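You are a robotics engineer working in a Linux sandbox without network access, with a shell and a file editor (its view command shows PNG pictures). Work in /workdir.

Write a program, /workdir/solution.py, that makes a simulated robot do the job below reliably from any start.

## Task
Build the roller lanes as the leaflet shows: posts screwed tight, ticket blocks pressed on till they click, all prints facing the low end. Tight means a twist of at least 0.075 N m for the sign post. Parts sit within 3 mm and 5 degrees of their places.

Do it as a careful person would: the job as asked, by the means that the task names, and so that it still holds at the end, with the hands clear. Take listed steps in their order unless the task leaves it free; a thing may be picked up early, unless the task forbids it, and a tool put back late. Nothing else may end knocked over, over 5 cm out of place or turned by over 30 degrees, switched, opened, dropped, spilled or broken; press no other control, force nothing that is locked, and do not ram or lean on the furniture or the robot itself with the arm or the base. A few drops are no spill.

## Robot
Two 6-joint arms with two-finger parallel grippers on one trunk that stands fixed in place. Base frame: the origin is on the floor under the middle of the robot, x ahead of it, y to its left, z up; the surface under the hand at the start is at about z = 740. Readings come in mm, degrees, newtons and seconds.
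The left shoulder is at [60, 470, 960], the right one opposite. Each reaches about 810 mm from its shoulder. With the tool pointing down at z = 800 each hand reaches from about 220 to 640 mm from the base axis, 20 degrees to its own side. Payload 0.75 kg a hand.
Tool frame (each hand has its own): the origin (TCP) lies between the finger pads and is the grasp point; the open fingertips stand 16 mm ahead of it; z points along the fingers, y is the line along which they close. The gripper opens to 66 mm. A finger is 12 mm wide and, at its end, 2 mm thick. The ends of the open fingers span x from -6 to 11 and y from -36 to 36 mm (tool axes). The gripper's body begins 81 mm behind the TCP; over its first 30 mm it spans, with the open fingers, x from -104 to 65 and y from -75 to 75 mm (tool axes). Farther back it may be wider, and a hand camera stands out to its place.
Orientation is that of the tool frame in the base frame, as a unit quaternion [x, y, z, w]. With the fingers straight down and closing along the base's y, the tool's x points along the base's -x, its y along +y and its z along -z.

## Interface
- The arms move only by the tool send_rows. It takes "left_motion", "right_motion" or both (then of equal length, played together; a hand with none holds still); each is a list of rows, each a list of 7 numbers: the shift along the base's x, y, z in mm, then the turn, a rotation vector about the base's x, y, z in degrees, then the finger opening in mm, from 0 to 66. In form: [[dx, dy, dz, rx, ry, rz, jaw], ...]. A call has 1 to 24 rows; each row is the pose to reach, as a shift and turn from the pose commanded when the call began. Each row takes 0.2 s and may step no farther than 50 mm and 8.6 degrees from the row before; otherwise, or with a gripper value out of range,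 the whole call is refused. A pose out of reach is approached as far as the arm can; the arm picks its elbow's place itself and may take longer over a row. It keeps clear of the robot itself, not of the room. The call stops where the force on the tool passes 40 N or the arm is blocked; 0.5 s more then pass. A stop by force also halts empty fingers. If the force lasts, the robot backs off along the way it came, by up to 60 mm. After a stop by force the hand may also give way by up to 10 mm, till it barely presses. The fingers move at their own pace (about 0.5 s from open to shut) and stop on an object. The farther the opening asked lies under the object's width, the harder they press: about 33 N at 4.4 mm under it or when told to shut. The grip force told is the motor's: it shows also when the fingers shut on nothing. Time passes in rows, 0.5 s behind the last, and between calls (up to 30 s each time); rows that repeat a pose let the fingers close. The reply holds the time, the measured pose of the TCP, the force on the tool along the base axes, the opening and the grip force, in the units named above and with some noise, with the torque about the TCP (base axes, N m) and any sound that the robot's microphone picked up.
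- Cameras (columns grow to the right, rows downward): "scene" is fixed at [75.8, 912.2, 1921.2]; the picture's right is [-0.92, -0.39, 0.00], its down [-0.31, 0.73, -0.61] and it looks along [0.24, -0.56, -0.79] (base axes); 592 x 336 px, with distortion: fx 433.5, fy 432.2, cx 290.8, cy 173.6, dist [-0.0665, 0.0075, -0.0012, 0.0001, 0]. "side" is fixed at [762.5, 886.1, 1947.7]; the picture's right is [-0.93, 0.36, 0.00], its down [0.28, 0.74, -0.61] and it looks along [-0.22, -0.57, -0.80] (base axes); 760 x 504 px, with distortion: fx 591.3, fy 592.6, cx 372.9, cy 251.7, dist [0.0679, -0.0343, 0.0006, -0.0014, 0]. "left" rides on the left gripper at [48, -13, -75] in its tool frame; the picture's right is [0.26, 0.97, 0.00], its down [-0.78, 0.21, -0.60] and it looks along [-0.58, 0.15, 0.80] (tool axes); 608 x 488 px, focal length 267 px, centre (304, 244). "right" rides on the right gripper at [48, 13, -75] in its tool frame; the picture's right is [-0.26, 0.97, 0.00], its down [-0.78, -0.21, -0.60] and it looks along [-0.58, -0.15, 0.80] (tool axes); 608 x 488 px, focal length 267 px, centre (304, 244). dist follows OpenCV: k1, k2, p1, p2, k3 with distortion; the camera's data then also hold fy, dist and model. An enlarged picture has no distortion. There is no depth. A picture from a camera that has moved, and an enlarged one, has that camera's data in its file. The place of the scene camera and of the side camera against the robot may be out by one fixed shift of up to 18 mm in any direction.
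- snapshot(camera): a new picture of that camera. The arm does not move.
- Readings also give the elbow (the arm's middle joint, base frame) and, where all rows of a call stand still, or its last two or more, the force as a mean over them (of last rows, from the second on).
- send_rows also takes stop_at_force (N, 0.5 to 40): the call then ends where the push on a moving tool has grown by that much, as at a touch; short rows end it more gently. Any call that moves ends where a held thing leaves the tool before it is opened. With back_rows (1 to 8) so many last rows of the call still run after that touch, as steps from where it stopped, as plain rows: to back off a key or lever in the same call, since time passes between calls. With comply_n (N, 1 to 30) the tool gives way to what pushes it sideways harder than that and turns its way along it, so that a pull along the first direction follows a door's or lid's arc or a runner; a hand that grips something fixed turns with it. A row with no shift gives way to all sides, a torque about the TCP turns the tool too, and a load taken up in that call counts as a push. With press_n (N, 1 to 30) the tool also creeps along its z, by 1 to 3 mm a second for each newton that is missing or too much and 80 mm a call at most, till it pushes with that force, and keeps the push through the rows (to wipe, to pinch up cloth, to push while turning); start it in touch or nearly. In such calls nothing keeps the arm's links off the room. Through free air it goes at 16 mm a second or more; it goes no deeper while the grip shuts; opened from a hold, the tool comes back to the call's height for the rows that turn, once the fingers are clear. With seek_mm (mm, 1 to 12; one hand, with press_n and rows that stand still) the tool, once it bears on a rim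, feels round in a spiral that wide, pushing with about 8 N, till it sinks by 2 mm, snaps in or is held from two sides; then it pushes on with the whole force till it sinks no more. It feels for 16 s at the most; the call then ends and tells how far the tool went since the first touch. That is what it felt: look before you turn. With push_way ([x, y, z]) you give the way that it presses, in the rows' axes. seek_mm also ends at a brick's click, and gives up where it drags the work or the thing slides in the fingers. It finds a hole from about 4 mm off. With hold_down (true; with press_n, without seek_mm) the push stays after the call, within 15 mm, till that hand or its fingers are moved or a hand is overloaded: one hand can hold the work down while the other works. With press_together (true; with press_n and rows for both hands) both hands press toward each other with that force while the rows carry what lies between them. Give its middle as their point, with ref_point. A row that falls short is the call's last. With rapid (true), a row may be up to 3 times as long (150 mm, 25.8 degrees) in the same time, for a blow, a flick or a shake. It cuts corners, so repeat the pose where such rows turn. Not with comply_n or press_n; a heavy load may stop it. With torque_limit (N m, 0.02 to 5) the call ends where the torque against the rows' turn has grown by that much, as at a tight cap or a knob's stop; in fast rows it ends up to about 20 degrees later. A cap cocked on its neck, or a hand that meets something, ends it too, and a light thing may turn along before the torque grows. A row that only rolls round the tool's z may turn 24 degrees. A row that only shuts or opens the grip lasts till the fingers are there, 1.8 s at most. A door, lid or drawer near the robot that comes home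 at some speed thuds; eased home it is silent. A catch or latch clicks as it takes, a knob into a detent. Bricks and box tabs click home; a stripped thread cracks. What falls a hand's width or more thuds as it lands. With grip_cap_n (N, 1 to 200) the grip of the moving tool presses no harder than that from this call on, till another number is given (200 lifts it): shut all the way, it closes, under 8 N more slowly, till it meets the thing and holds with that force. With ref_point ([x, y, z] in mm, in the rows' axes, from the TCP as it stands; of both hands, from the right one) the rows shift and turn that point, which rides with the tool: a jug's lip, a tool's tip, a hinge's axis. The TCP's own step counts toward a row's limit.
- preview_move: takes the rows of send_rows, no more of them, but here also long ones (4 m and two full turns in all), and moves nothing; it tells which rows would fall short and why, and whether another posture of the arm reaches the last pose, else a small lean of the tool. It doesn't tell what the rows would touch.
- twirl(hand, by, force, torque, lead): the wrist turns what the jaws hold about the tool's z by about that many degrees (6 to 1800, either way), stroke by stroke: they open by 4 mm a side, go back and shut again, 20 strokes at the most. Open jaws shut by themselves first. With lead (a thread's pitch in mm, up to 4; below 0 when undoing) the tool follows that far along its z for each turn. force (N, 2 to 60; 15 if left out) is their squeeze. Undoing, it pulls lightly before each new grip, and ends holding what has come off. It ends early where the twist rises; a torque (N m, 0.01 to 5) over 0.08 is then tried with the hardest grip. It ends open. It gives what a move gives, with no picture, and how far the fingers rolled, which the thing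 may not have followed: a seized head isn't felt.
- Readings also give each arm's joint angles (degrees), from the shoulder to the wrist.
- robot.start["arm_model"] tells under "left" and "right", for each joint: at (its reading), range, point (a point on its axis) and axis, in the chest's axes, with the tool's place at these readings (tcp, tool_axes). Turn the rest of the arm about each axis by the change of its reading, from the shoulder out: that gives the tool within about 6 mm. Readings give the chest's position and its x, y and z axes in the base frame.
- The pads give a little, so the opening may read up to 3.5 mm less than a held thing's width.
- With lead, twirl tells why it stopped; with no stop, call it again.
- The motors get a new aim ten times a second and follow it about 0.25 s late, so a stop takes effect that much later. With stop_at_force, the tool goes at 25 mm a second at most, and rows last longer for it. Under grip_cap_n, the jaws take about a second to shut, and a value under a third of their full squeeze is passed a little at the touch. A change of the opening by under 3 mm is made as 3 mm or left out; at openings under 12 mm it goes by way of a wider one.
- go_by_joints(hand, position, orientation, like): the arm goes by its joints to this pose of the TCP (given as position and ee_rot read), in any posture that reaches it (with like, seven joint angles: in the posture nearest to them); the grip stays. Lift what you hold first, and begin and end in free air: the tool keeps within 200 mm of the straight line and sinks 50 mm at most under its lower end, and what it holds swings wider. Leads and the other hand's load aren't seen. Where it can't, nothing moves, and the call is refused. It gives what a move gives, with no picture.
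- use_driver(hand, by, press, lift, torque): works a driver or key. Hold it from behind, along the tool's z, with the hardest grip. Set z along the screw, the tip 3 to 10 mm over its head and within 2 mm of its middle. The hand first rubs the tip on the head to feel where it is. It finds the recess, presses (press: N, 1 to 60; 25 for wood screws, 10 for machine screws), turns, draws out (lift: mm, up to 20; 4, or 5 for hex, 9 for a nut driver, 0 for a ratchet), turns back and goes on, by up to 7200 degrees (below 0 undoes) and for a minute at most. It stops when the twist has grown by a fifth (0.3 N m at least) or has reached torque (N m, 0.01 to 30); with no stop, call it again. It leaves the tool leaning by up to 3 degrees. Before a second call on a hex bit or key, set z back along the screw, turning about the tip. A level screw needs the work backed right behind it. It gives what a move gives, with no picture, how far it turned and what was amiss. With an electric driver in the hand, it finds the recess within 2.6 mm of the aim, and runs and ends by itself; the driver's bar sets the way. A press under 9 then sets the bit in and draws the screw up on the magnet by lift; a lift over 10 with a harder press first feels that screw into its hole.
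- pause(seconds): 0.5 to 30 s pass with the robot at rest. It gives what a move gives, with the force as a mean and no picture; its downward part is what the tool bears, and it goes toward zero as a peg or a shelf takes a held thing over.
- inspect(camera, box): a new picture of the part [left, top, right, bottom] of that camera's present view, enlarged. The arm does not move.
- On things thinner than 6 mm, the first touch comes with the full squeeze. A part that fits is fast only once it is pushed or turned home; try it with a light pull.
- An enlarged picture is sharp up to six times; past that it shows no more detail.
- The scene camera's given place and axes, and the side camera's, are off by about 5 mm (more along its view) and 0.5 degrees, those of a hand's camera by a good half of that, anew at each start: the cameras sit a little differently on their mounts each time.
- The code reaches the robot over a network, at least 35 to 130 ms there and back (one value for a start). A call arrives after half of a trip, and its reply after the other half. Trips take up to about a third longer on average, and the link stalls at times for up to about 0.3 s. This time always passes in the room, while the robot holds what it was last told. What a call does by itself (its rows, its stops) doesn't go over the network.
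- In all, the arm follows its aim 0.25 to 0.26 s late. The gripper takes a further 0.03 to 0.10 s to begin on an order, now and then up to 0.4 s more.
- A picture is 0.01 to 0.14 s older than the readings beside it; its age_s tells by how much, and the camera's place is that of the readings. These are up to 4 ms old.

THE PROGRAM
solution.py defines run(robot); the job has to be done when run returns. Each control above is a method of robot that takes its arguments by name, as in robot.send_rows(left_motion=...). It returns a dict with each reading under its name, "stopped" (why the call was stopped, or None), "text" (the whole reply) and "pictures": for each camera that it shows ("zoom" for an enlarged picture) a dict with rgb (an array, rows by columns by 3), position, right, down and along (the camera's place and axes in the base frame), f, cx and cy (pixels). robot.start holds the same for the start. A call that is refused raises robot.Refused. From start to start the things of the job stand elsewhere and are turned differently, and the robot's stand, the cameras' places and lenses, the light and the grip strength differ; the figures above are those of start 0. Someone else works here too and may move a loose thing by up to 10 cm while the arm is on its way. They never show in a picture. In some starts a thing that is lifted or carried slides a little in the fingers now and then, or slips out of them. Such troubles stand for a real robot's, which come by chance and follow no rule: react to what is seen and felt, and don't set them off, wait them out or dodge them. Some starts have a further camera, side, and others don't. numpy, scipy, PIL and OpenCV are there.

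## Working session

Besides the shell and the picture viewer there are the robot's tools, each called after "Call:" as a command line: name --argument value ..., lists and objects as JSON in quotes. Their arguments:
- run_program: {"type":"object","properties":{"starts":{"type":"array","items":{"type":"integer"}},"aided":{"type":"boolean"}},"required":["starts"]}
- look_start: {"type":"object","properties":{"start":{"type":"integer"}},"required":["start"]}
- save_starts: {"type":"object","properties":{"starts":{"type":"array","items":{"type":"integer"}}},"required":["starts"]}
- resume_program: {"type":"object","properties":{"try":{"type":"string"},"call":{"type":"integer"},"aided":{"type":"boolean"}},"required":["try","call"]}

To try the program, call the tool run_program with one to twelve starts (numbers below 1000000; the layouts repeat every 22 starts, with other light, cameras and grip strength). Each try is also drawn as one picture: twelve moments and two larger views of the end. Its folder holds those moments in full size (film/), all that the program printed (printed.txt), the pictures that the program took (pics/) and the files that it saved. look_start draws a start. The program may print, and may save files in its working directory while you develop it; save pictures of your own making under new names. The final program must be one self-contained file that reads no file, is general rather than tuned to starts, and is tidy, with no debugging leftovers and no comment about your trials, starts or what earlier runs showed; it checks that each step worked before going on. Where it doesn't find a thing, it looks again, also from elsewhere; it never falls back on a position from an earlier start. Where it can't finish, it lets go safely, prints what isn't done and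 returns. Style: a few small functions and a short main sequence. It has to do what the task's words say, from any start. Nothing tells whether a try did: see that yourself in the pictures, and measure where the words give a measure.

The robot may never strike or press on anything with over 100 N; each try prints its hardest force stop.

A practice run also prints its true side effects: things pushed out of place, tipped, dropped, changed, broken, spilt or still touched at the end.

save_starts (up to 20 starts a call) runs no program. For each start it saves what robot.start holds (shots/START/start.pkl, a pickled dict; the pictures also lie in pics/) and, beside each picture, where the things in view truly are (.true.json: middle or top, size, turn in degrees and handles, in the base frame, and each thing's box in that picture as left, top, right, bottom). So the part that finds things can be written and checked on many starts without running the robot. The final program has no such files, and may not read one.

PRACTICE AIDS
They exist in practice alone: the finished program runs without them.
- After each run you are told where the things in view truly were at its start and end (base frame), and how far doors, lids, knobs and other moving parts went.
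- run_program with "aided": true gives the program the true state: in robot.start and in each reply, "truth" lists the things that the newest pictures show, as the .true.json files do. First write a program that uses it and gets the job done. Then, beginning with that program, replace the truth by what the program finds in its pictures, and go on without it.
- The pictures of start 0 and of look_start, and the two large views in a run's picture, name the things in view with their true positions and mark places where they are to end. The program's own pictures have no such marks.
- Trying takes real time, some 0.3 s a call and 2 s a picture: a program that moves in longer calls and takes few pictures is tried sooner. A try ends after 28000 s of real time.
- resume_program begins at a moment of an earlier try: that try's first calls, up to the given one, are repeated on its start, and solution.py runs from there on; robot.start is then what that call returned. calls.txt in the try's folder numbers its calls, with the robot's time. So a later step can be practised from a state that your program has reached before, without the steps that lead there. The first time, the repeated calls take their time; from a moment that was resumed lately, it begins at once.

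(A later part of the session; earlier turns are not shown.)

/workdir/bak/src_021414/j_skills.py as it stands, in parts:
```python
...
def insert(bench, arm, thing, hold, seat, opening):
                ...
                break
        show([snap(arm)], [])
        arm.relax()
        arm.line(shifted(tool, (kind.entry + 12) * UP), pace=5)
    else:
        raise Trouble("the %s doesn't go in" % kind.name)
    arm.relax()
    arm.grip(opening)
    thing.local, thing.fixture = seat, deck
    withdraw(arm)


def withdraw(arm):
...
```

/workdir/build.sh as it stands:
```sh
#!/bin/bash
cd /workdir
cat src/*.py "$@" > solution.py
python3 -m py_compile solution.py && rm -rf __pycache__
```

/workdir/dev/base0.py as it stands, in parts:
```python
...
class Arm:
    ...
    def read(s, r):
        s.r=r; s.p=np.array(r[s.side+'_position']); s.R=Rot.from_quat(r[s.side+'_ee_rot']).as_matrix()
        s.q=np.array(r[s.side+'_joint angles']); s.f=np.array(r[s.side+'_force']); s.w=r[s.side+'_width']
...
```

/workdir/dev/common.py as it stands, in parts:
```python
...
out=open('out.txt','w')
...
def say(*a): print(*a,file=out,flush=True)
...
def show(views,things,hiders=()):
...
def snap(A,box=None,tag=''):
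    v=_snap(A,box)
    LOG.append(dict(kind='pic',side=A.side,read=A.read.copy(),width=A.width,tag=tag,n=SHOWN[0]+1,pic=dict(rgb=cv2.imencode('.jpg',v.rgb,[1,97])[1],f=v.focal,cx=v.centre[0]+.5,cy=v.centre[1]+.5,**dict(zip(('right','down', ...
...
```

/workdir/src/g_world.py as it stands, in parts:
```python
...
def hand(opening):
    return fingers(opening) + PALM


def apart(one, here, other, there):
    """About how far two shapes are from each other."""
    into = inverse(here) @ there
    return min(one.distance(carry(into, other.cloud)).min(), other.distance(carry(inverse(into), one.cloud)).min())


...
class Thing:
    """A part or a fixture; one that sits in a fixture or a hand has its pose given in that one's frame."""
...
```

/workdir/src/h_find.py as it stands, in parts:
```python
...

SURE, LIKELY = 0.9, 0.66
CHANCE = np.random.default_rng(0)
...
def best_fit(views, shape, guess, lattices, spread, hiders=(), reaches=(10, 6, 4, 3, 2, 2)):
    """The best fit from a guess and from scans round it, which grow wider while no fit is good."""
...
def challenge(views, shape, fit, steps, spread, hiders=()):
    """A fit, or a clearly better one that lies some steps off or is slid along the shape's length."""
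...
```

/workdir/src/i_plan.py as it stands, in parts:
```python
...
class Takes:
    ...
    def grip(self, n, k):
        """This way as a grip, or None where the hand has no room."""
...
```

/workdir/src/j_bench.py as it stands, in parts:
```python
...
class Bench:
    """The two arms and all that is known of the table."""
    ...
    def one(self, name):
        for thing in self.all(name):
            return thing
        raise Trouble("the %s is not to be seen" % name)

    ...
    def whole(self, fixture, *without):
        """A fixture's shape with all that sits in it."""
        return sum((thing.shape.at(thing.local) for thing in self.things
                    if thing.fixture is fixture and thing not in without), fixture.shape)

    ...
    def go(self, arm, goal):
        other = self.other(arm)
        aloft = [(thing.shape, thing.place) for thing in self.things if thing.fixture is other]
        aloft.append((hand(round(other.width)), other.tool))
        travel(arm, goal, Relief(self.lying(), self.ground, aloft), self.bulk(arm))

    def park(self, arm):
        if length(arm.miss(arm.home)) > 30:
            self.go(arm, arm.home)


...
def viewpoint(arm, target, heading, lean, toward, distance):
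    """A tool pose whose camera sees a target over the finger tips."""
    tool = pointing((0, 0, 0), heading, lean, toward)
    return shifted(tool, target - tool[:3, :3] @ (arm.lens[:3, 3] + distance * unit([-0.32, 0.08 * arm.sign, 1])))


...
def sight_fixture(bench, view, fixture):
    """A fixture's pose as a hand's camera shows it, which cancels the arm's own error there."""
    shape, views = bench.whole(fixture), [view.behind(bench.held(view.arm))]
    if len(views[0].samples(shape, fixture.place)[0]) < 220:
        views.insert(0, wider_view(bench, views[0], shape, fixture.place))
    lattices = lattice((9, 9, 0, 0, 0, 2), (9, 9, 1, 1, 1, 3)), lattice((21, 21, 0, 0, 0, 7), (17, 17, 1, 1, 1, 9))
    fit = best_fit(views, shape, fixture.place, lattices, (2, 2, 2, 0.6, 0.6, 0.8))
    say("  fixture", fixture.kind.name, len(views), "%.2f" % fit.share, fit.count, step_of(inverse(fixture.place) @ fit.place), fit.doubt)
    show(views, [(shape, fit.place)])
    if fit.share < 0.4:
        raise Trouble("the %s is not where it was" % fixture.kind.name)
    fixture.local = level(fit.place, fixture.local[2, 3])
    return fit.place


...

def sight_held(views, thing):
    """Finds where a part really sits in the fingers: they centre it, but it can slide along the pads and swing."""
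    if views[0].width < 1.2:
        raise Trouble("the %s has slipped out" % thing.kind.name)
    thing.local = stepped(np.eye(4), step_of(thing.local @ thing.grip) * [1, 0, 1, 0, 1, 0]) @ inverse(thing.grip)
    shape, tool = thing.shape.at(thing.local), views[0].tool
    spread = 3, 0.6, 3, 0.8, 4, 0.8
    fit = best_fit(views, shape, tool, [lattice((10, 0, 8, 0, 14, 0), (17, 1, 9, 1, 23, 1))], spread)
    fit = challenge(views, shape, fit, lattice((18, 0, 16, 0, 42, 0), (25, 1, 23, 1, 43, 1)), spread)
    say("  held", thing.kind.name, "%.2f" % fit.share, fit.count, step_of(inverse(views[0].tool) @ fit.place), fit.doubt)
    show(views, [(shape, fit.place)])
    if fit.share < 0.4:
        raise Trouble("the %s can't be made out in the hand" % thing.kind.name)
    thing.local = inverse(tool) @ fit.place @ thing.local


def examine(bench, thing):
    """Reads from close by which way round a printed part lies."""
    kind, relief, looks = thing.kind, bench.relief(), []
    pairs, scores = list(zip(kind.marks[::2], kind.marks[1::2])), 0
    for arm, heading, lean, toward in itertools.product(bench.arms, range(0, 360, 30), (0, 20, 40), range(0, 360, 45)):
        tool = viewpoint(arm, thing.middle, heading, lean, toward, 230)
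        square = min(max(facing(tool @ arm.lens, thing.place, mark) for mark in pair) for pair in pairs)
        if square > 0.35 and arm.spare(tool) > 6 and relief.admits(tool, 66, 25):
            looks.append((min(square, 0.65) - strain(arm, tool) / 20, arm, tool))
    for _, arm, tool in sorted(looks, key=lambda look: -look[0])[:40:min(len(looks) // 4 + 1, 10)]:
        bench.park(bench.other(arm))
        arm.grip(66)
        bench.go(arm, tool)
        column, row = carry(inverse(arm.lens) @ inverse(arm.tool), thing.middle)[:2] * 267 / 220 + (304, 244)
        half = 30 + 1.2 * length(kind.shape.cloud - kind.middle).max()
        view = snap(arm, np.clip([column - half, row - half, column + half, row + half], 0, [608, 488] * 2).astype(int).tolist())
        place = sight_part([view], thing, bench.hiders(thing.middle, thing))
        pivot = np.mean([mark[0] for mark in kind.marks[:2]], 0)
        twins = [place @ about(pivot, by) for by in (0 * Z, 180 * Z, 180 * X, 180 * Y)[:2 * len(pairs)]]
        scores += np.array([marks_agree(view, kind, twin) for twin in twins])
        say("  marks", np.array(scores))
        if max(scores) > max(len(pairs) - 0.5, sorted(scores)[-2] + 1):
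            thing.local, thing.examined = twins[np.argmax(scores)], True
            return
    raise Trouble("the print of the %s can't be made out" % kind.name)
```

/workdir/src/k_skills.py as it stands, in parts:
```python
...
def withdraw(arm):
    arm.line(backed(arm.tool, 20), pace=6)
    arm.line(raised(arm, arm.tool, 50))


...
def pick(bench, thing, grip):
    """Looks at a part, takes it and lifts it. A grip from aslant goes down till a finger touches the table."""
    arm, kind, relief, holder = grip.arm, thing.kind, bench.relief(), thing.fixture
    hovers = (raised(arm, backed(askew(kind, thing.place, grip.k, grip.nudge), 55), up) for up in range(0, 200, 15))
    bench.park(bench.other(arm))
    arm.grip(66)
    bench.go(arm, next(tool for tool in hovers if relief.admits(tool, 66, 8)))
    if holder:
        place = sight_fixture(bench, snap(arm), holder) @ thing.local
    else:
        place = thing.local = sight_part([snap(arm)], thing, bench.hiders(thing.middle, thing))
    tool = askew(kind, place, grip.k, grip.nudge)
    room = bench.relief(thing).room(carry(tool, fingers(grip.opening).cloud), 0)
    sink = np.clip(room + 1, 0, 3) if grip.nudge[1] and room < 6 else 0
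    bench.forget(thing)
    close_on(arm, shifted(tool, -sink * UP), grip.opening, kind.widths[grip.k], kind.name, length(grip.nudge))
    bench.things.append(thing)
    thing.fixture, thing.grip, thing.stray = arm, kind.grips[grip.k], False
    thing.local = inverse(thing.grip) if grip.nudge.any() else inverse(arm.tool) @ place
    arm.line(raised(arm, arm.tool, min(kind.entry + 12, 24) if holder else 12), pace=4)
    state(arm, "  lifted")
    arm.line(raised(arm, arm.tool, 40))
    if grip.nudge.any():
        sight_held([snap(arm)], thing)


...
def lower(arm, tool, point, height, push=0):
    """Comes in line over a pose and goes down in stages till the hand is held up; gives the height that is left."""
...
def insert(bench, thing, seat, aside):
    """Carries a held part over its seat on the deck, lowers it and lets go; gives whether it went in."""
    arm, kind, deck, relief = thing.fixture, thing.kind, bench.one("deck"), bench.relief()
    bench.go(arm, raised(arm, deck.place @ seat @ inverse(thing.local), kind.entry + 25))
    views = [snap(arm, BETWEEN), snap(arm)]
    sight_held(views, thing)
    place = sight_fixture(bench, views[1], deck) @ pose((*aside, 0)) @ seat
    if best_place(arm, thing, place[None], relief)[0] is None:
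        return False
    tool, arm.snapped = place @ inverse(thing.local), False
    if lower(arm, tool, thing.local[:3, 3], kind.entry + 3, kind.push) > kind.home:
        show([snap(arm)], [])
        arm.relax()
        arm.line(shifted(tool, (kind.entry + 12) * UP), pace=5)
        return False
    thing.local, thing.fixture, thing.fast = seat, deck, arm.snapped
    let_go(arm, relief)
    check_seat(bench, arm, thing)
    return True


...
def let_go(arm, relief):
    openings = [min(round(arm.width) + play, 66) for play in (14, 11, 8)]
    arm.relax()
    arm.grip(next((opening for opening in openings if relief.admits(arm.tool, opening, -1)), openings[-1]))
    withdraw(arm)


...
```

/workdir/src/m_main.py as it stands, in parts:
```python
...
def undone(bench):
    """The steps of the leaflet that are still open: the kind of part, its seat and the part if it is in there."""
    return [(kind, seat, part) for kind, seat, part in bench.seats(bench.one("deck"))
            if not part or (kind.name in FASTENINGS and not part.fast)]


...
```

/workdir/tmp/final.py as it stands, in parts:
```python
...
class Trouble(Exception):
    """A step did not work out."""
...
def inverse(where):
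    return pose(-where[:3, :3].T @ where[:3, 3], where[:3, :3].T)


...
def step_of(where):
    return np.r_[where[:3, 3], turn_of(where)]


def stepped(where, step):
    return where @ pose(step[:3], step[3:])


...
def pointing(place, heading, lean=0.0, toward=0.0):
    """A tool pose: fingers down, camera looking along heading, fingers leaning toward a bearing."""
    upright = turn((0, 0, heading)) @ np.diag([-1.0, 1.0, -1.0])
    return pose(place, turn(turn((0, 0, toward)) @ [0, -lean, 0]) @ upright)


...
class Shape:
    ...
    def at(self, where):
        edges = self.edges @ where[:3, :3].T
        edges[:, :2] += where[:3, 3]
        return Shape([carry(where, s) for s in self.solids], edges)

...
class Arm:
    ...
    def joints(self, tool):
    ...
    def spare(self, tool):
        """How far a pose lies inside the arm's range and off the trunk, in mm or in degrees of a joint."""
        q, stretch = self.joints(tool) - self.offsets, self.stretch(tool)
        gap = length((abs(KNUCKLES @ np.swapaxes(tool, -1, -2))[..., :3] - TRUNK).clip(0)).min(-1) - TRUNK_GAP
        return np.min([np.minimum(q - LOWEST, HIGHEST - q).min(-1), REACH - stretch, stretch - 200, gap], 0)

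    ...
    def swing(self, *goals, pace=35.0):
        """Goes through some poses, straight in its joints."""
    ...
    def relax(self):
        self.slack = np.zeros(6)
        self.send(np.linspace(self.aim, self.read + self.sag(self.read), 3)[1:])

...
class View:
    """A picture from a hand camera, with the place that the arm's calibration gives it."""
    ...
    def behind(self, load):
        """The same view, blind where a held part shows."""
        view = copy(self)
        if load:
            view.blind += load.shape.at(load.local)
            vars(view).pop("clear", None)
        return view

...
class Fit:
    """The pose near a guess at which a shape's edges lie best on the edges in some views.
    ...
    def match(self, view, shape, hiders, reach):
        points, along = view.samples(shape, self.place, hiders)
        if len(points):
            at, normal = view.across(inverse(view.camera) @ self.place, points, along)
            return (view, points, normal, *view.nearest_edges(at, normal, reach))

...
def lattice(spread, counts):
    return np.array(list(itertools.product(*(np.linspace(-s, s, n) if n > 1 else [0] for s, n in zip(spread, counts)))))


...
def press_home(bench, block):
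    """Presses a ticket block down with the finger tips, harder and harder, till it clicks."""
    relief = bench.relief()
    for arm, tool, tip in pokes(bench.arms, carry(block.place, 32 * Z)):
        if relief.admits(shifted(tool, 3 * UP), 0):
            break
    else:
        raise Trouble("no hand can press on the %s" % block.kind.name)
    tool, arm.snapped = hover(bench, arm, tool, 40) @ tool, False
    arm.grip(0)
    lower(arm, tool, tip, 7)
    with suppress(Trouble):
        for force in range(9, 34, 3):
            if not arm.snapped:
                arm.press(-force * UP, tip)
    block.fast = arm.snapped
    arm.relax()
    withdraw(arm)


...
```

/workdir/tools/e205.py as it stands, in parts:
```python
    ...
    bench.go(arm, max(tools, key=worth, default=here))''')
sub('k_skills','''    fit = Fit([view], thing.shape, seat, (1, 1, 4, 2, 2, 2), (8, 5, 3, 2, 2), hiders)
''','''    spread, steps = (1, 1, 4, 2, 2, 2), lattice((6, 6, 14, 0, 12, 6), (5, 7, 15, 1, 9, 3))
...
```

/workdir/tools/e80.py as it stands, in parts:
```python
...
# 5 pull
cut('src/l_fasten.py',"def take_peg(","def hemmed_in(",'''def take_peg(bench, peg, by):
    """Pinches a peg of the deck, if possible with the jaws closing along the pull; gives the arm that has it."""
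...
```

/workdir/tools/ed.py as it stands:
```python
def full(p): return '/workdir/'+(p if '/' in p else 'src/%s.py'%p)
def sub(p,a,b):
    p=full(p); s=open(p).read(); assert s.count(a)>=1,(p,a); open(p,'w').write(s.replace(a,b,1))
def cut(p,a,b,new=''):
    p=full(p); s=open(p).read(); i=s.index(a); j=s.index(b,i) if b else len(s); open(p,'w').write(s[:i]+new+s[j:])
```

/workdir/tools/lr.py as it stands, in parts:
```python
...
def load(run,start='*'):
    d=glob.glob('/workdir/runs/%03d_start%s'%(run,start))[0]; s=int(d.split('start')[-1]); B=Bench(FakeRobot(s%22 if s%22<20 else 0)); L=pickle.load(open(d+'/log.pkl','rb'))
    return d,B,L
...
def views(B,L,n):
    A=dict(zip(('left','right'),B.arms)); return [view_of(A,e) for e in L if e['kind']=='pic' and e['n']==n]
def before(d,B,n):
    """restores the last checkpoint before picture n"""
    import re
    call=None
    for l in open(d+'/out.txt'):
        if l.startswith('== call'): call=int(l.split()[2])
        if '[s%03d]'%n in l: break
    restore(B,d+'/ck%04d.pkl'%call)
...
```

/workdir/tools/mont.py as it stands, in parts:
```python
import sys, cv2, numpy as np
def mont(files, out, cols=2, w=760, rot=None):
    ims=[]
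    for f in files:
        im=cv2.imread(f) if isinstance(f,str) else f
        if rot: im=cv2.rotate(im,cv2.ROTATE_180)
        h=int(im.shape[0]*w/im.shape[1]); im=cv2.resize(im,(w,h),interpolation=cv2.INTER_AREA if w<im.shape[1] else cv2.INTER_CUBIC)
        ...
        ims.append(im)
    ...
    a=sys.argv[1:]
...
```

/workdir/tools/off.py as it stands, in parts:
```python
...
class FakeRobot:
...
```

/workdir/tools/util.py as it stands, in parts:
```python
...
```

View /workdir/tmp/m.jpg

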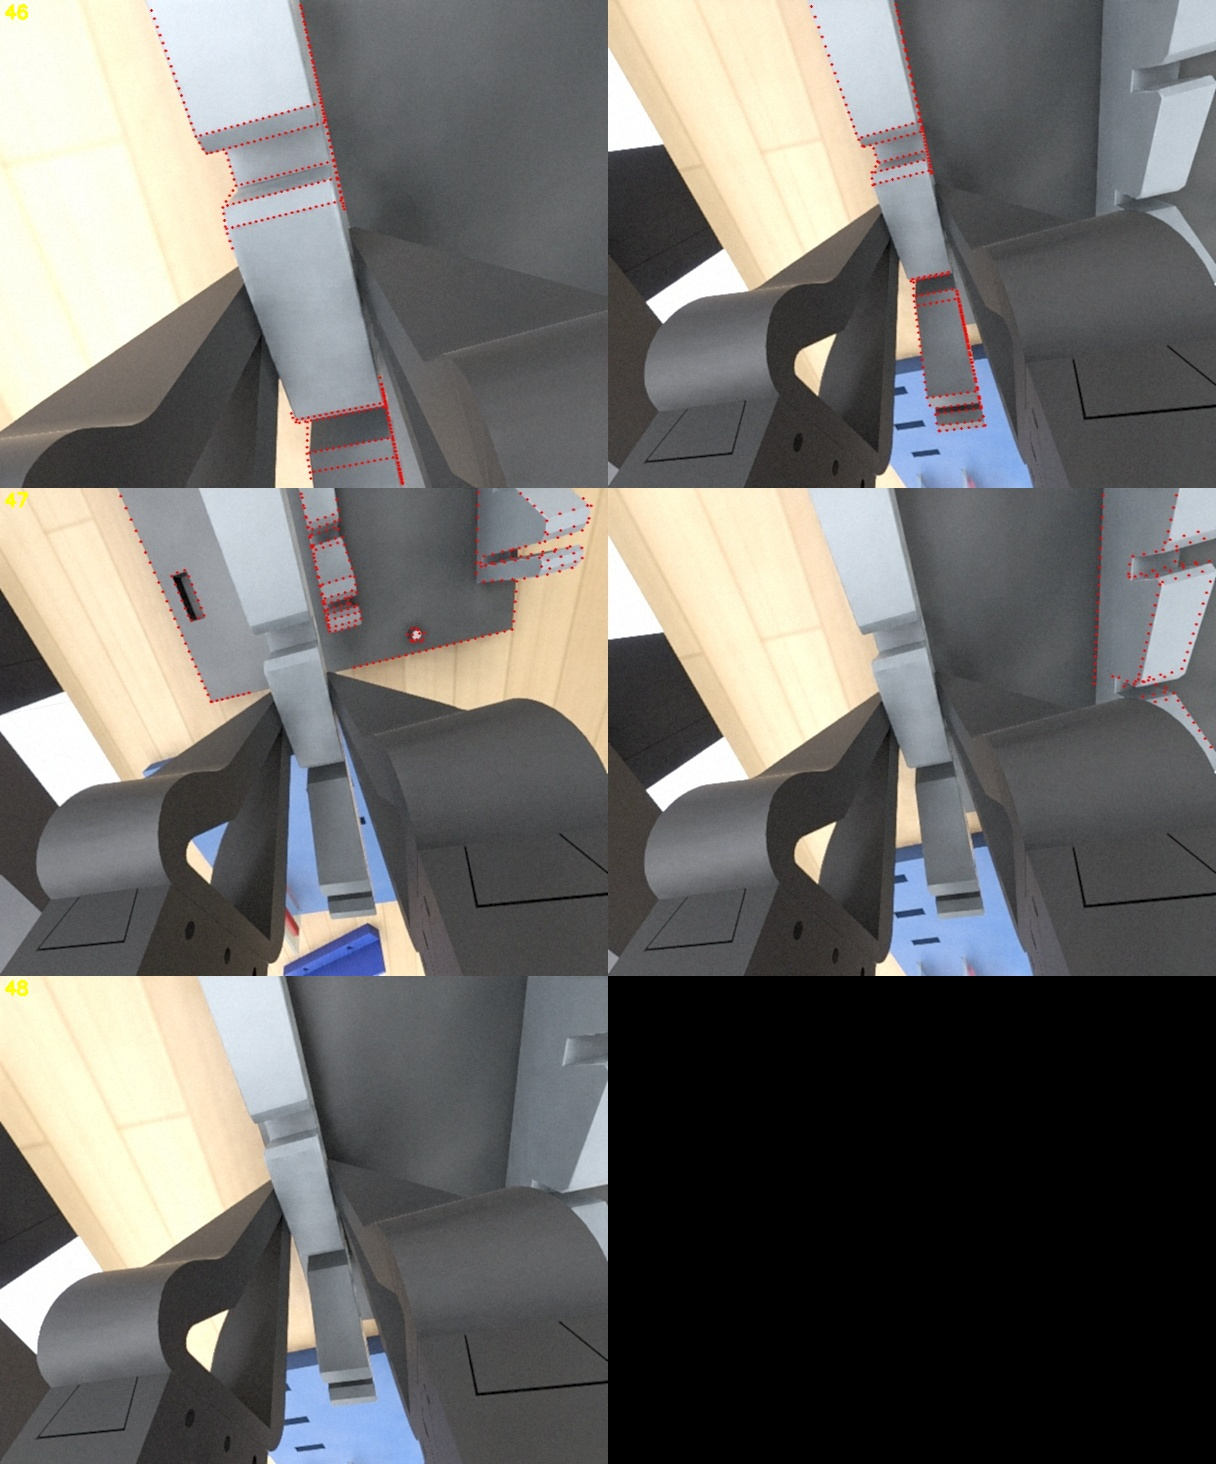

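```bash
cd /workdir/runs && python3 - <<'E'
import glob,re,numpy as np,collections
S=collections.defaultdict(list)
HOME={'post':None}
for f in sorted(glob.glob('03[5-9]_*/out.txt')):
    if f.startswith('038'): continue
    L=open(f).read().split('\n'); n=0
    for i,l in enumerate(L):
        if l.startswith('plan'): n=0
        if l.startswith('insert'):
            j=i+1
            while j<len(L) and not L[j].startswith(('insert','plan','==','TROUBLE','hand over')): j+=1
            T='\n'.join(L[i:j]); h=re.search(r'held (.*?) (\d\.\d+)',T); d=re.search(r'fixture deck (\d) (\d\.\d+) (\d+)',T)
            if h and d and 'lowered' in T:
                ok=' seat ' in T
                S[h[1],d[1],n==0].append((ok,float(d[2]),f[:12]))
            n+=1
for k in sorted(S):
    v=S[k]; print(k,len(v),'ok %.2f'%np.mean([x[0] for x in v]),'share ok %.2f fail %s'%(np.mean([x[1] for x in v if x[0]] or [0]),collections.Counter(x[2] for x in v if not x[0]).most_common(4)))
E
sed -n '/^KINDS/,/roller/p' ../src/g_world.py; sed -n '/def opening/,/^KINDS/p' ../src/g_world.py
```

```text
('header', '1', False) 9 ok 0.22 share ok 0.76 fail [('037_start60/', 6), ('037_start84/', 1)]
('header', '1', True) 15 ok 0.87 share ok 0.80 fail [('037_start62/', 1), ('037_start84/', 1)]
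('header', '2', True) 5 ok 0.60 share ok 0.80 fail [('037_start60/', 1), ('039_start69/', 1)]
('orange block', '1', False) 6 ok 0.50 share ok 0.73 fail [('036_start52/', 3)]
('orange block', '1', True) 17 ok 0.82 share ok 0.75 fail [('036_start52/', 1), ('039_start115', 1), ('039_start66/', 1)]
('orange block', '2', True) 2 ok 1.00 share ok 0.67 fail []
('post', '1', False) 1 ok 1.00 share ok 0.84 fail []
('post', '1', True) 3 ok 0.67 share ok 0.96 fail [('037_start57/', 1)]
('post', '2', False) 26 ok 0.50 share ok 0.89 fail [('036_start46/', 5), ('037_start60/', 4), ('036_start44/', 1), ('036_start56/', 1)]
('post', '2', True) 43 ok 0.74 share ok 0.88 fail [('036_start46/', 2), ('037_start78/', 2), ('036_start44/', 1), ('036_start49/', 1)]
('rail', '1', False) 4 ok 0.50 share ok 0.90 fail [('037_start62/', 2)]
('rail', '1', True) 22 ok 0.95 share ok 0.87 fail [('037_start62/', 1)]
('rail', '2', False) 15 ok 0.20 share ok 0.76 fail [('039_start66/', 9), ('037_start58/', 2), ('036_start52/', 1)]
('rail', '2', True) 45 ok 0.91 share ok 0.84 fail [('036_start44/', 1), ('036_start52/', 1), ('037_start58/', 1), ('039_start66/', 1)]
('roller', '1', False) 4 ok 0.75 share ok 0.73 fail [('037_start71/', 1)]
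('roller', '1', True) 170 ok 0.96 share ok 0.77 fail [('037_start71/', 2), ('037_start84/', 2), ('037_start62/', 1), ('039_start115', 1)]
('roller', '2', True) 16 ok 0.56 share ok 0.80 fail [('036_start44/', 1), ('036_start49/', 1), ('036_start54/', 1), ('036_start56/', 1)]
('stop', '1', False) 40 ok 0.30 share ok 0.76 fail [('037_start60/', 13), ('036_start45/', 6), ('037_start62/', 6), ('037_start58/', 1)]
('stop', '1', True) 35 ok 0.66 share ok 0.74 fail [('036_start45/', 2), ('037_start60/', 2), ('036_start52/', 1), ('036_start54/', 1)]
('stop', '2', True) 1 ok 1.00 share ok 0.84 fail []
('yellow block', '1', False) 3 ok 1.00 share ok 0.75 fail []
('yellow block', '1', True) 21 ok 0.86 share ok 0.75 fail [('036_start56/', 1), ('037_start57/', 1), ('037_start78/', 1)]
('yellow block', '2', True) 1 ok 1.00 share ok 0.70 fail []
KINDS = {kind.name: kind for kind in (
    Kind("deck", DECK, "dark grey"),
    Kind("mat", TRAY, "blue white"),
    Kind("holder", HOLDER, "blue grey dark red"),
    Kind("post", POST, "pale grey dark", [90 * X], (11.5, 7.5, 7), same=SPINS,
         grips=pinch([(0, 0, 70)], Y, 15, 6, 0, SPINS) + pinch([(0, 0, 92), (0, 0, 44)], Y, 15, 6, 0.3, SPINS)),
    Kind("rail", RAIL, "pale grey dark", [90 * Y, -90 * Y], (11, 2.5, 8),
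         grips=pinch([(0, 12, 27), (0, -36, 22)], X, 16, 5) + pinch([(0, 60, 32), (0, -78, 42)], X, 16, 5, 0.8)
         + pinch([(0, 12, 20)], Z, 40, 10, 1)),
    Kind("roller", ROLLER, "white", way=(24.5, 9, 0), same=np.concatenate([ROLLS, ROLLS @ flat(0, 0, 0, 180)]),
    def opening(self, k, play=12):
        return min(self.widths[k] + play, 66)

    @lru_cache(maxsize=None)
    def fits(self, k):
        """Whether the open hand in this grip stays clear of the part itself."""
        return apart(hand(self.opening(k)), self.grips[k], self.shape, np.eye(4)) > 1.5


ROLLS, SPINS = spins(X, 15), spins(Z, 15)
BLOCK_GRIPS = (pinch([(0, 0, 21)], Y, 18, 6) + pinch([(x, 0, 24) for x in (-18, -9, 0, 9, 18)], Y, 18, 8, 0.4)
               + pinch([(x, 0, 28) for x in (-12, 0, 12)], Y, 18, 10, 1, step=5)
               + pinch([(x, 0, 16) for x in (-18, 0, 18)], Z, 32, 11, 0.2)
               + pinch([(x, y, 16) for x in (-18, 0, 18) for y in (-4, 4)], Z, 32, 11, 0.7)
               + pinch([(x, y, 16) for x in (-24, 24) for y in (-3, 3)], Z, 32, 11, 1.2)
               + pinch([(0, y, 16) for y in (-3, 3)], X, 60, 11, 2))
BLOCK_RESTS = [0 * X, 90 * X, 90 * Y, 180 * X, -90 * X, -90 * Y]
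BLOCK_MARKS = [((0, -9, 16), 24 * X, 12 * Z, 1), ((0, 9, 16), 12 * Z, 24 * X, -1),
               ((0, 0, 0), 5 * Y, 9 * X, 1), ((0, 0, 32), 9 * X, 5 * Y, -1)]
KINDS = {kind.name: kind for kind in (
```

```bash
cd /workdir/tools && cat lr.py t88.py two.sh; sed -n 1,60p dry.py | cut -c1-260
```

```text
from off import *
import off
def load(run,start='*'):
    d=glob.glob('/workdir/runs/%03d_start%s'%(run,start))[0]; s=int(d.split('start')[-1]); B=Bench(FakeRobot(s%22 if s%22<20 else 0)); L=pickle.load(open(d+'/log.pkl','rb'))
    return d,B,L
def restore(B,d):
    d=pickle.load(open(d,'rb'))
    for A,own in zip(B.arms,d['arms']): A.__dict__.update({k:v for k,v in own.items() if k not in('robot','reply')})
    B.__dict__.update({k:v for k,v in d['bench'].items() if k!='robot'}); B.things=[Thing(KINDS[n],None) for n,_,_ in d['things']]
    for t,(_,f,own) in zip(B.things,d['things']): t.__dict__.update(own); t.fixture=None if f is None else B.arms[f=='right'] if isinstance(f,str) else B.things[f]
def views(B,L,n):
    A=dict(zip(('left','right'),B.arms)); return [view_of(A,e) for e in L if e['kind']=='pic' and e['n']==n]
def before(d,B,n):
    """restores the last checkpoint before picture n"""
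    import re
    call=None
    for l in open(d+'/out.txt'):
        if l.startswith('== call'): call=int(l.split()[2])
        if '[s%03d]'%n in l: break
    restore(B,d+'/ck%04d.pkl'%call)
_restore=restore
def restore(B,d):
    _restore(B,d)
"""replays the seat checks"""
from lr import *
import off,re
S=[]; off.say=lambda *a:S.append(a); n_ok=0
for d in sorted(glob.glob('/workdir/runs/03[67]_start*'))[int(sys.argv[1])::2]:
    run,s=int(d.split('/')[-1][:3]),d.split('start')[-1]; d,B,L=load(run,s); txt=open(d+'/out.txt').read()
    for m in re.finditer(r'  seat ([a-z ]+) (\S+) \d+ \[(.*?)\].*\n    \[s(\d+)\]\n.*\n== call (\d+)',txt):
        if float(m[2])>0.86: continue
        n=int(m[4]); restore(B,d+'/ck%04d.pkl'%int(m[5])); v=views(B,L,n-1)[0]; P=[next(e for e in L if e['kind']=='show' and e['n']==k)['places'][0] for k in(n-1,n)]
        t=min(B.all(m[1]),key=lambda t:length(t.place[:3,3]-P[1][:3,3])); off.snap=lambda a:v; off.sight_fixture=lambda *a:P[0]; S.clear()
        try: check_seat(B,v.arm,t); r='ok'
        except Trouble: r='TROUBLE'
        n_ok+=1
        if len(S)>1 or float(m[2])<.58: print(run,s,n,m[1],m[2],r,S[-1][2],S[-1][4].round(1),flush=True)
print(n_ok)
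#!/bin/bash
export OMP_NUM_THREADS=1 OPENBLAS_NUM_THREADS=1; p=$1; shift
(timeout 570 python3 $p 0 "$@" > ../tmp/a.txt 2>&1 & timeout 570 python3 $p 1 "$@" > ../tmp/b.txt 2>&1; wait); sort ../tmp/a.txt ../tmp/b.txt
"""dry run of build() on the offline stock of a layout, with a perfect mock arm and mock sight"""
import sys,traceback
from lay import *
import lay, off
G=off.__dict__
VERB='-v' in sys.argv
def say(*a):
    if VERB or str(a[0]).startswith(('spot',)): print(*a)
    if a[0] in('hand over',): N['over']+=1
    if a[0]=='plan': N['plans']=N.get('plans','')+' '+a[1][0]+a[3]+('n' if a[5].any() else '')
G['say']=say
N={}
WIDTH=[0]
def world(s):
    B=Bench(FakeRobot(s)); W=pickle.load(open(f'/workdir/tmp/stock_{s}.pkl','rb')); B.table,B.ground=W['table'],W['ground']
    for n,p,f in W['things']:
        B.things.append(Thing(KINDS[n],p,f and B.one(f))); B.things[-1].examined=True
    for t in B.all('header'):
        h=[x for x in truths(s) if x['name']=='header sign'][0]
        if abs((yaw_of(t.place)-h['yaw']+180)%360-180)>90: t.local=t.local@about((0,-12,0),180*Z)
    return B
class Mock:
    Refused=KeyError
    def __init__(s,start): s.start=start
    def send_rows(s,**k):
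        N['calls']+=1; N['rows']+=max(map(len,k.values()))
        return {'stopped':None,'text':'','left_torque':[0,0,0],'right_torque':[0,0,0]}
    def snapshot(s,camera): N['pics']+=1; return {'pictures':s.start['pictures']}
    def inspect(s,camera,box): N['pics']+=1; return {'pictures':{'zoom':s.start['pictures'][camera]}}
def heed(a,reply):
    a.reply=reply
    for _ in range(3): a.read=a.aim-a.sag(a.read)-a.band*a.slack
    if a.jaw>0: a.width=a.jaw; a.was=False
    elif not getattr(a,'was',False): a.width=WIDTH[0]; a.was=True
    sp=a.spare(a.tool)
    if sp<-3: print('   beyond range %.0f'%sp,a.side,[f.name for f in traceback.extract_stack()[-7:-2]],a.read.round(),a.stretch(a.tool).round())
Arm.heed=heed
def press(a,*k): a.snapped=True
Arm.press=press
Arm.effort=lambda a,*k:np.zeros(6)
_close=close_on
def close_on(arm,tool,opening,width,name,*a): WIDTH[0]=width-1; _close(arm,tool,opening,width,name,*a); WIDTH[0]=13.6
G['close_on']=close_on
class F:
    def __init__(s,views,shape,guess,*a,**k): s.place=guess; s.share=.9; s.count=300; s.doubt=np.zeros(6)
G['Fit']=F; G['best_fit']=F
_View=View
def snap(arm,part=None):
    N['pics']+=1; m=list(arm.mounts); v=_View(arm,arm.robot.start['pictures'][arm.side]); arm.mounts=m; return v
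G['snap']=snap
def checkpoint(B,tag=''):
    if VERB: print('==',tag,N)
G['checkpoint']=checkpoint
def prepare(s):
    B=world(s); R=Mock(B.robot.start); B.robot=R; N.update(calls=0,rows=0,pics=0,over=0,plans=''); WIDTH[0]=13.6
    for a in B.arms: a.robot=R; _View(a,R.start['pictures'][a.side]); a.swing(a.home)
    return B
if __name__=='__main__':
  for s in [int(x) for x in sys.argv[1:] if x[0]!='-']:
    B=prepare(s); t=time.time()
```

```bash
cd /workdir/tools && cat > t90.py <<'E'
"""two-view deck fits before an insertion: what a refinement on the near view alone would add"""
from lr import *
import off,re
for d in sorted(glob.glob('/workdir/runs/03[679]_start*'))[int(sys.argv[1])::2]:
    run,s=int(d.split('/')[-1][:3]),d.split('start')[-1]; d,B,L=load(run,s); txt=open(d+'/out.txt').read(); k=0
    for m in re.finditer(r'(?m)^plan|  held ([a-z ]+) .*\n    \[s\d+\]\n  fixture deck 2 (\S+) .*\n    \[s(\d+)\]\n  over.*\n(?:    .*\n)*  lowered \[(.*?)\].*\n(?:    .*\n)*(.{9})',txt):
        if not m[1]: k=0; continue
        n=int(m[3]); before(d,B,n); P={k:next(e for e in L if e['kind']=='show' and e['n']==k)['places'][0] for k in(n-1,n)}
        near=views(B,L,n-1)[-1]; deck=B.one('deck'); kind,seat,_=undone(B)[0]
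        t=Thing(kind,None); g=re.findall(r'(?m)^(?:plan|hand over).*\[(.*?)\]$',txt[:m.start()])[-1]; t.local=inverse(stepped(np.eye(4),np.array(g.split(),float)))
        v=near.behind(t); shape=B.whole(deck).at(inverse(seat))
        f0=Fit([v],shape,P[n]@seat,(.01,)*6,(2,)); f=Fit([v],shape,P[n]@seat,(1,1,1,.05,.05,.05),(6,4,3,2))
        print(run,s,'%03d'%n,m[1],k,'OK ' if 'fixture' in m[5] else 'no ',m[2],'near %.2f->%.2f'%(f0.share,f.share),f.count,step_of(inverse(P[n]@seat)@f.place)[:3].round(1),np.array(m[4].split(),float).round(1)); k+=1
E
./two.sh t90.py | awk '{ if ($6=="no" || $5>0) print; else n++ } END {print n}' | cut -c1-120
```

```text
36 44 029 post 0 no  0.86 near 0.90->0.94 116 [ 0.1  0.2 -0.1] [ -4.3   4.  -10.8]
36 44 032 post 1 no  0.91 near 0.93->0.92 123 [-0.   0.2 -0. ] [ -3.4   2.5 -10.4]
36 44 035 post 2 OK  0.79 near 0.81->0.87 87 [-0.1  0.3 -0.1] [-0.6 -0.  -0.6]
36 44 055 rail 0 no  0.67 near 0.42->0.82 96 [-1.2 -1.1  1.3] [ -0.1  -2.8 -12.7]
36 44 058 rail 1 OK  0.65 near 0.72->0.88 112 [-0.7 -0.1  0.9] [ 1.4  1.5 -1.7]
36 46 009 post 0 no  0.97 near 1.00->0.98 92 [0.  0.2 0.2] [ -4.2  -5.  -10.3]
36 46 012 post 1 no  0.83 near 0.54->0.98 97 [-0.8 -0.   1. ] [ -3.   -6.1 -12. ]
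36 46 015 post 2 OK  0.93 near 0.62->0.88 52 [-0.5  0.1  0.7] [-0.3 -0.3 -4.1]
36 46 023 post 0 no  0.94 near 0.95->0.95 139 [-0.  -0.1  0.1] [ -2.5  -3.1 -10.7]
36 46 026 post 1 no  0.83 near 0.93->0.92 136 [-0.1  0.1 -0. ] [  1.2  -2.6 -10.1]
36 46 029 post 2 no  0.92 near 0.90->0.93 140 [-0.2  0.2 -0.1] [-2.8 -4.2 -9.9]
36 46 032 post 3 no  0.93 near 0.90->0.93 135 [-0.2  0.1 -0. ] [ -3.3  -2.1 -10.2]
36 46 035 post 4 no  0.91 near 0.94->0.90 129 [-0.3  0.1  0. ] [ -0.9  -4.  -11.2]
36 46 038 post 5 OK  0.91 near 0.94->0.92 133 [-0.   0.   0.1] [ 0.4 -1.5 -4. ]
36 49 011 post 0 no  0.84 near 0.93->0.96 129 [0.1 0.1 0.1] [ -2.9  -8.2 -11.3]
36 49 014 post 1 OK  0.86 near 0.88->0.88 122 [0.1 0.1 0. ] [-0.1  0.3 -3.6]
36 50 089 orange block 0 OK  0.71 near 0.70->0.70 106 [-0.1 -0.3  0.3] [-1.8 -0.1  0.8]
36 52 044 rail 0 no  0.81 near 0.66->0.82 127 [-0.7 -0.3  0.8] [ -2.5  -3.1 -11.7]
36 52 047 rail 1 no  0.79 near 0.59->0.80 129 [-0.2 -0.5  0.2] [ -0.3  -1.5 -11.2]
36 52 050 rail 2 OK  0.79 near 0.63->0.81 132 [-0.5 -0.4  0.5] [ 0.5  1.5 -0.9]
36 56 028 post 0 no  0.93 near 0.92->0.95 36 [-0.1 -0.   0.1] [ -2.7   3.4 -10.3]
36 56 031 post 1 no  0.96 near 0.97->0.91 29 [-0.  0.  0.] [ -4.2   2.9 -11. ]
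36 56 034 post 2 OK  0.97 near 1.00->1.00 36 [-0.1 -0.   0.1] [-0.7  0.5 -2.1]
37 58 024 rail 0 no  0.71 near 0.33->0.62 59 [-1.3 -0.3  0.8] [ -1.8   0.4 -12.3]
37 58 027 rail 1 no  0.89 near 0.91->0.98 109 [ 0.1 -0.5  0. ] [ -1.5   3.2 -11.4]
37 58 030 rail 2 no  0.83 near 0.87->0.98 98 [ 0.1 -1.8 -0.1] [ -1.6   0.3 -13.9]
37 58 033 rail 3 OK  0.85 near 0.95->0.97 102 [ 0.1 -0.   0.1] [ 3.  -1.5 -0.6]
37 60 020 post 0 no  0.91 near 0.79->0.98 102 [ 0.8 -0.  -0.1] [ -5.1  -3.1 -10.6]
37 60 023 post 1 no  0.94 near 0.90->0.90 106 [ 0.6 -0.2  0.2] [ -3.   -2.4 -11.1]
37 60 026 post 2 no  0.94 near 0.91->0.92 109 [ 0.2 -0.1  0.2] [ -2.1  -3.2 -10.8]
37 60 029 post 3 no  0.95 near 0.92->0.93 107 [ 0.1 -0.   0.2] [ -2.9  -3.6 -11.2]
37 60 032 post 4 OK  0.90 near 0.85->0.87 102 [ 0.6 -0.2  0.3] [-1.3 -1.4 -3.8]
37 60 109 yellow block 0 OK  0.70 near 0.56->0.76 156 [ 0.6 -1.   1.5] [-0.3 -0.5  0.2]
37 60 198 header 0 no  0.85 near 0.43->0.43 3 [-0.1  0.1  0.1] [ -0.   -1.8 -24.4]
37 78 025 post 0 no  0.87 near 0.67->0.89 50 [-0.2 -0.8  0.1] [ -3.   -1.6 -13.5]
37 78 028 post 1 OK  0.87 near 0.50->0.95 42 [ 0.3 -1.1 -0.3] [-1.2 -1.1 -3.2]
37 78 038 post 0 no  0.88 near 0.91->0.92 68 [ 0.  -0.3 -0.2] [ -3.9   3.2 -10.1]
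37 78 041 post 1 no  0.88 near 0.83->0.88 64 [-0.  -0.5  0. ] [-2.8  2.9 -9.7]
37 78 044 post 2 OK  0.91 near 0.89->0.93 67 [-0.  -0.2  0. ] [ 0.1  1.9 -2.4]
39 66 016 post 0 no  0.96 near 0.56->0.79 11 [-0.4  1.1 -0.2] [-3.2  2.  -9.5]
39 66 019 post 1 OK  0.97 near 0.71->0.81 13 [-0.6  0.2  0.2] [-1.2  0.3 -3.6]
39 66 047 rail 0 no  0.66 near 0.18->0.73 94 [-0.4 -0.8  1.9] [ -0.5   0.3 -12.3]
39 66 050 rail 1 no  0.64 near 0.12->0.82 109 [-1.9 -1.4 -0.8] [ -0.6   0.4 -11.6]
39 66 053 rail 2 no  0.64 near 0.56->0.88 115 [-0.8 -1.1  0.9] [ -1.   -1.9 -14.8]
39 66 056 rail 3 no  0.62 near 0.40->0.81 112 [-1.  -1.3  1.1] [-0.4  1.6 -3.1]
39 66 059 rail 4 no  0.64 near 0.51->0.86 120 [-0.8 -0.8  1. ] [ -0.5   0.8 -13.8]
39 66 062 rail 5 no  0.66 near 0.55->0.85 113 [-0.6 -0.6  0.7] [ 0.6 -1.7 -4. ]
39 66 065 rail 6 no  0.78 near 0.63->0.89 124 [-1.   0.2  1.1] [ -0.6  -1.2 -15. ]
39 66 068 rail 7 no  0.75 near 0.61->0.89 120 [-1.1  0.2  1.2] [ -1.   -1.1 -10.5]
39 66 073 rail 8 no  0.65 near 0.86->0.88 113 [-0.7  0.2  0.8] [ -1.7   0.1 -14.1]
39 66 076 rail 9 no  0.64 near 0.81->0.88 120 [-0.5  0.3  0.6] [ -0.5  -0.6 -13.9]
39 68 015 post 0 no  0.94 near 0.93->1.00 80 [-0.2 -0.5  0.4] [ -3.9  -4.3 -11.6]
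39 68 018 post 1 no  0.94 near 0.60->0.65 26 [-0.5 -0.4  0.5] [ -1.1  -3.5 -11.6]
39 68 021 post 2 OK  0.98 near 0.89->0.87 48 [-0.4  0.2  0.5] [-1.2 -1.9 -4.4]
39 70 015 post 0 no  0.85 near 0.80->0.79 159 [-0.2  0.   0.2] [ -4.3   2.  -10.6]
39 73 014 post 0 no  0.81 near 0.89->0.92 61 [ 0.3 -0.1 -0.1] [  1.   -4.2 -13.9]
39 73 017 post 1 OK  0.83 near 0.89->0.87 79 [-0.   0.  -0.1] [-2.  -0.8 -4.4]
39 73 096 orange block 0 OK  0.63 near 0.61->0.59 116 [ 0.6  0.4 -0.5] [-0.9  0.7  0.3]
88
```

```bash
cd /workdir/runs && python3 - <<'E'
import glob,re,collections,numpy as np
C=collections.Counter(); F=[]
for f in sorted(glob.glob('03[0-9]_*/out.txt')):
    kind=None; L=open(f).read().split('\n')
    for i,l in enumerate(L):
        if m:=re.match(r'plan ([a-z ]+) ',l): kind=m[1]
        if m:=re.match(r'    <\d+>.*heard: (.*)',l):
            C[kind,m[1][:30]]+=1
            if 'snap' in m[1]: F.append(L[i+1].split('[')[0].strip()[:9])
print(C); print(collections.Counter(F))
E
```

```text
Counter({('yellow block', 'snap'): 33, ('orange block', 'snap'): 29, ('yellow block', 'thud'): 4, ('rail', 'thud'): 2, ('post', 'thud'): 2, ('roller', 'thud'): 1, ('post', 'thud, thud, thud, thud'): 1})
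Counter({'press 9': 29, 'lowered': 16, 'press 12': 10, 'press 15': 5, 'fixture d': 2})
```

```bash
cd /workdir/tools && python3 - <<'E'
from ed import *
cut('j_bench','def sight_held','def examine','''def side_view(bench, thing):
    """A picture of a held part from the other hand, and the pose of the hand that showed it; both hands come back."""
    arm, other, here = thing.fixture, bench.other(thing.fixture), thing.fixture.tool
    bench.park(other)
    other.grip(66)
    bench.go(arm, pointing((370, 30 * arm.sign, 1000), 0))
    bench.go(other, viewpoint(other, thing.middle, 80 * arm.sign, 35, 80 * arm.sign, 230))
    view, there = snap(other), arm.tool
    bench.park(other)
    bench.go(arm, here)
    return view, there


def fit_held(views, shape, tool, hiders=()):
    """The fingers centre a part, but it can slide along the pads and swing."""
    spread = 3, 0.6, 3, 0.8, 4, 0.8
    fit = best_fit(views, shape, tool, [lattice((10, 0, 8, 0, 14, 0), (17, 1, 9, 1, 23, 1))], spread, hiders)
    return challenge(views, shape, fit, lattice((18, 0, 16, 0, 42, 0), (25, 1, 23, 1, 43, 1)), spread, hiders)


def sight_held(bench, views, thing):
    """Finds where a part really sits in the fingers; in doubt the other hand has a look as well."""
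    if views[0].width < 1.2:
        raise Trouble("the %s has slipped out" % thing.kind.name)
    thing.local = stepped(np.eye(4), step_of(thing.local @ thing.grip) * [1, 0, 1, 0, 1, 0]) @ inverse(thing.grip)
    shape, tool = thing.shape.at(thing.local), views[0].tool
    fit = side = fit_held(views, shape, tool)
    say("  held", thing.kind.name, "%.2f" % fit.share, fit.count, step_of(inverse(tool) @ fit.place))
    show(views, [(shape, fit.place)])
    if fit.share < DOUBTFUL:
        view, there = side_view(bench, thing)
        side = fit_held([view], shape, there, [(hand(round(views[0].width)), there)])
        say("  side", thing.kind.name, "%.2f" % side.share, side.count, step_of(inverse(there) @ side.place))
        show([view], [(shape, side.place)], [(hand(round(views[0].width)), there)])
        if side.share > 0.6:
            steps = lattice((4, 0, 4, 0, 0, 0), (9, 1, 9, 1, 1, 1))
            fit = best_fit(views, shape, tool @ inverse(there) @ side.place, [steps], (2, 0.6, 2, 0.8, 1, 0.8))
            say("  both", thing.kind.name, "%.2f" % fit.share, fit.count, step_of(inverse(tool) @ fit.place))
    if max(fit.share, side.share - 0.2) < 0.4:
        raise Trouble("the %s can't be made out in the hand" % thing.kind.name)
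    thing.local = inverse(tool) @ fit.place @ thing.local


''')
sub('h_find','SURE, LIKELY = 0.9, 0.66','SURE, LIKELY, DOUBTFUL = 0.9, 0.66, 0.6')
s=open(full('k_skills')).read().replace('sight_held([','sight_held(bench, [').replace('sight_held(views','sight_held(bench, views'); open(full('k_skills'),'w').write(s)
sub('j_bench','''        raise Trouble("the %s is not where it was" % fixture.kind.name)
''','''        raise Trouble("the %s is not where it was" % fixture.kind.name)
    if len(views) > 1:
        fit = Fit(views[1:], shape, fit.place, (1, 1, 1, 0.05, 0.05, 0.05))
''')
sub('k_skills','''    if lower(arm, tool, thing.local[:3, 3], kind.entry + 3, kind.push) > kind.home:
''','''    if not -7 < lower(arm, tool, thing.local[:3, 3], kind.entry + 3, kind.push) < kind.home and not arm.snapped:
''')
sub('k_skills','''    thing.local, thing.fixture, thing.fast = seat, deck, arm.snapped
    let_go(arm, relief)
''','''    thing.local, thing.fixture = seat, deck
    let_go(arm, relief)
    thing.fast = arm.snapped
''')
sub('l_fasten','''    block.fast = arm.snapped
    arm.relax()
    withdraw(arm)
''','''    arm.relax()
    block.fast = arm.snapped
    withdraw(arm)
''')
E
grep -n 'lowered' ../runs/03[6-9]*/out.txt | python3 -c "
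import sys,re,numpy as np
v=[(float(re.search(r'\[(.*?)\]',l)[1].split()[2]),l[:30]) for l in sys.stdin]
print(sorted(v)[-8:])"
cat > t91.py <<'E'
from lr import *
B=Bench(FakeRobot(0))
for a in B.arms: View(a,B.robot.start['pictures'][a.side])
for arm in B.arms:
    o=B.other(arm); T=pointing((370,30*arm.sign,1000),0)
    for d in ((0,0,-20),(80,0,-20),(-80,0,-20),(0,0,-80)):
        V=viewpoint(o,T[:3,3]+d,80*arm.sign,35,80*arm.sign,230); print(arm.spare(T).round(),o.spare(V).round(),V[:3,3].round(),apart(hand(15),T,hand(66),V).round(),o.joints(V).round())
E
cd .. && ./build.sh dev/common.py && cd tools && python3 t91.py
```

```text
[(1.9, '../runs/039_start73/out.txt:72'), (1.91, '../runs/036_start45/out.txt:45'), (2.06, '../runs/036_start44/out.txt:40'), (2.21, '../runs/036_start56/out.txt:56'), (2.59, '../runs/037_start84/out.txt:56'), (3.76, '../runs/036_start56/out.txt:54'), (4.23, '../runs/037_start63/out.txt:55'), (14.94, '../runs/039_start93/out.txt:13')]
14.0 47.0 [ 346.  -69. 1085.] 11.0 [ 47.   6.  84.  21.  61. -38.]
14.0 53.0 [ 426.  -69. 1085.] 5.0 [ 40.  19.  67.  24.  68. -44.]
14.0 42.0 [ 266.  -69. 1085.] 26.0 [ 57.  -3.  96.  16.  56. -28.]
14.0 36.0 [ 346.  -69. 1025.] 12.0 [ 47.   8.  94.  24.  50. -43.]
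14.0 47.0 [ 347.   68. 1086.] 11.0 [ 47.   7.  84.  21.  61. -38.]
14.0 53.0 [ 427.   68. 1086.] 4.0 [ 40.  19.  67.  24.  68. -44.]
14.0 42.0 [ 267.   68. 1086.] 25.0 [ 57.  -3.  95.  16.  56. -28.]
14.0 37.0 [ 347.   68. 1026.] 11.0 [ 47.   8.  94.  24.  51. -43.]
```

```bash
cd /workdir/tools && sed -i 's/80\*arm.sign,35,80\*arm.sign,230/80*arm.sign,50,80*arm.sign,260/' t91.py && python3 t91.py | head -4 && python3 - <<'E'
from ed import *
sub('j_bench','80 * arm.sign, 35, 80 * arm.sign, 230','80 * arm.sign, 50, 80 * arm.sign, 260')
E
cd .. && echo 'DOUBTFUL=0.9' > dev/sidetest.py && ./build.sh dev/common.py dev/sidetest.py && cd tools && head -20 off.py | cut -c1-200
```

```text
14.0 31.0 [ 335. -119. 1067.] 53.0 [ 39.  -6. 109.  46.  45. -65.]
14.0 38.0 [ 415. -119. 1067.] 49.0 [ 31.   6.  95.  47.  52. -70.]
14.0 24.0 [ 255. -119. 1067.] 64.0 [ 50. -17. 120.  39.  38. -53.]
14.0 23.0 [ 335. -119. 1007.] 64.0 [ 39.  -2. 117.  56.  37. -79.]
"""offline helpers: load src, fake arms"""
import sys,pickle,glob,json,time
sys.path.insert(0,'/workdir/tools')
for f in sorted(glob.glob('/workdir/src/*.py')): exec(compile(open(f).read(),f,'exec'),globals())
from util import loadpic, grid
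from mont import mont
say=show=state=checkpoint=peek=lambda *a:None
np.set_printoptions(precision=2, suppress=True, linewidth=200)
class FakeRobot:
    def __init__(s,start): s.start=pickle.load(open(f'/workdir/shots/{start}/start.pkl','rb'))
def arms_for(start):
    r=FakeRobot(start); return {s:Arm(r,s) for s in ('left','right')}
def view_of(A,e):
    if e['pic']['rgb'].ndim<3: e['pic']['rgb']=cv2.imdecode(e['pic']['rgb'],1)
    a=A[e['side']]; a.read=e['read']; a.width=e['width']; return View(a,e['pic'])
def draw(view,things,scale=2,im=None,col=(0,0,255),hiders=(),gamma=1.0):
    if im is None: im=cv2.resize((255*(view.rgb[:,:,::-1]/255.)**gamma).astype(np.uint8),None,fx=scale,fy=scale,interpolation=cv2.INTER_CUBIC)
    for shape,where in things:
        P,D=view.samples(shape,where,hiders,4/scale*1.5)
        for u in view.pixels(carry(inverse(view.camera)@where,P)): cv2.circle(im,(int((u[0]+.5)*scale*16-8),int((u[1]+.5)*scale*16-8)),10,col,-1,cv2.LINE_AA,4)
```

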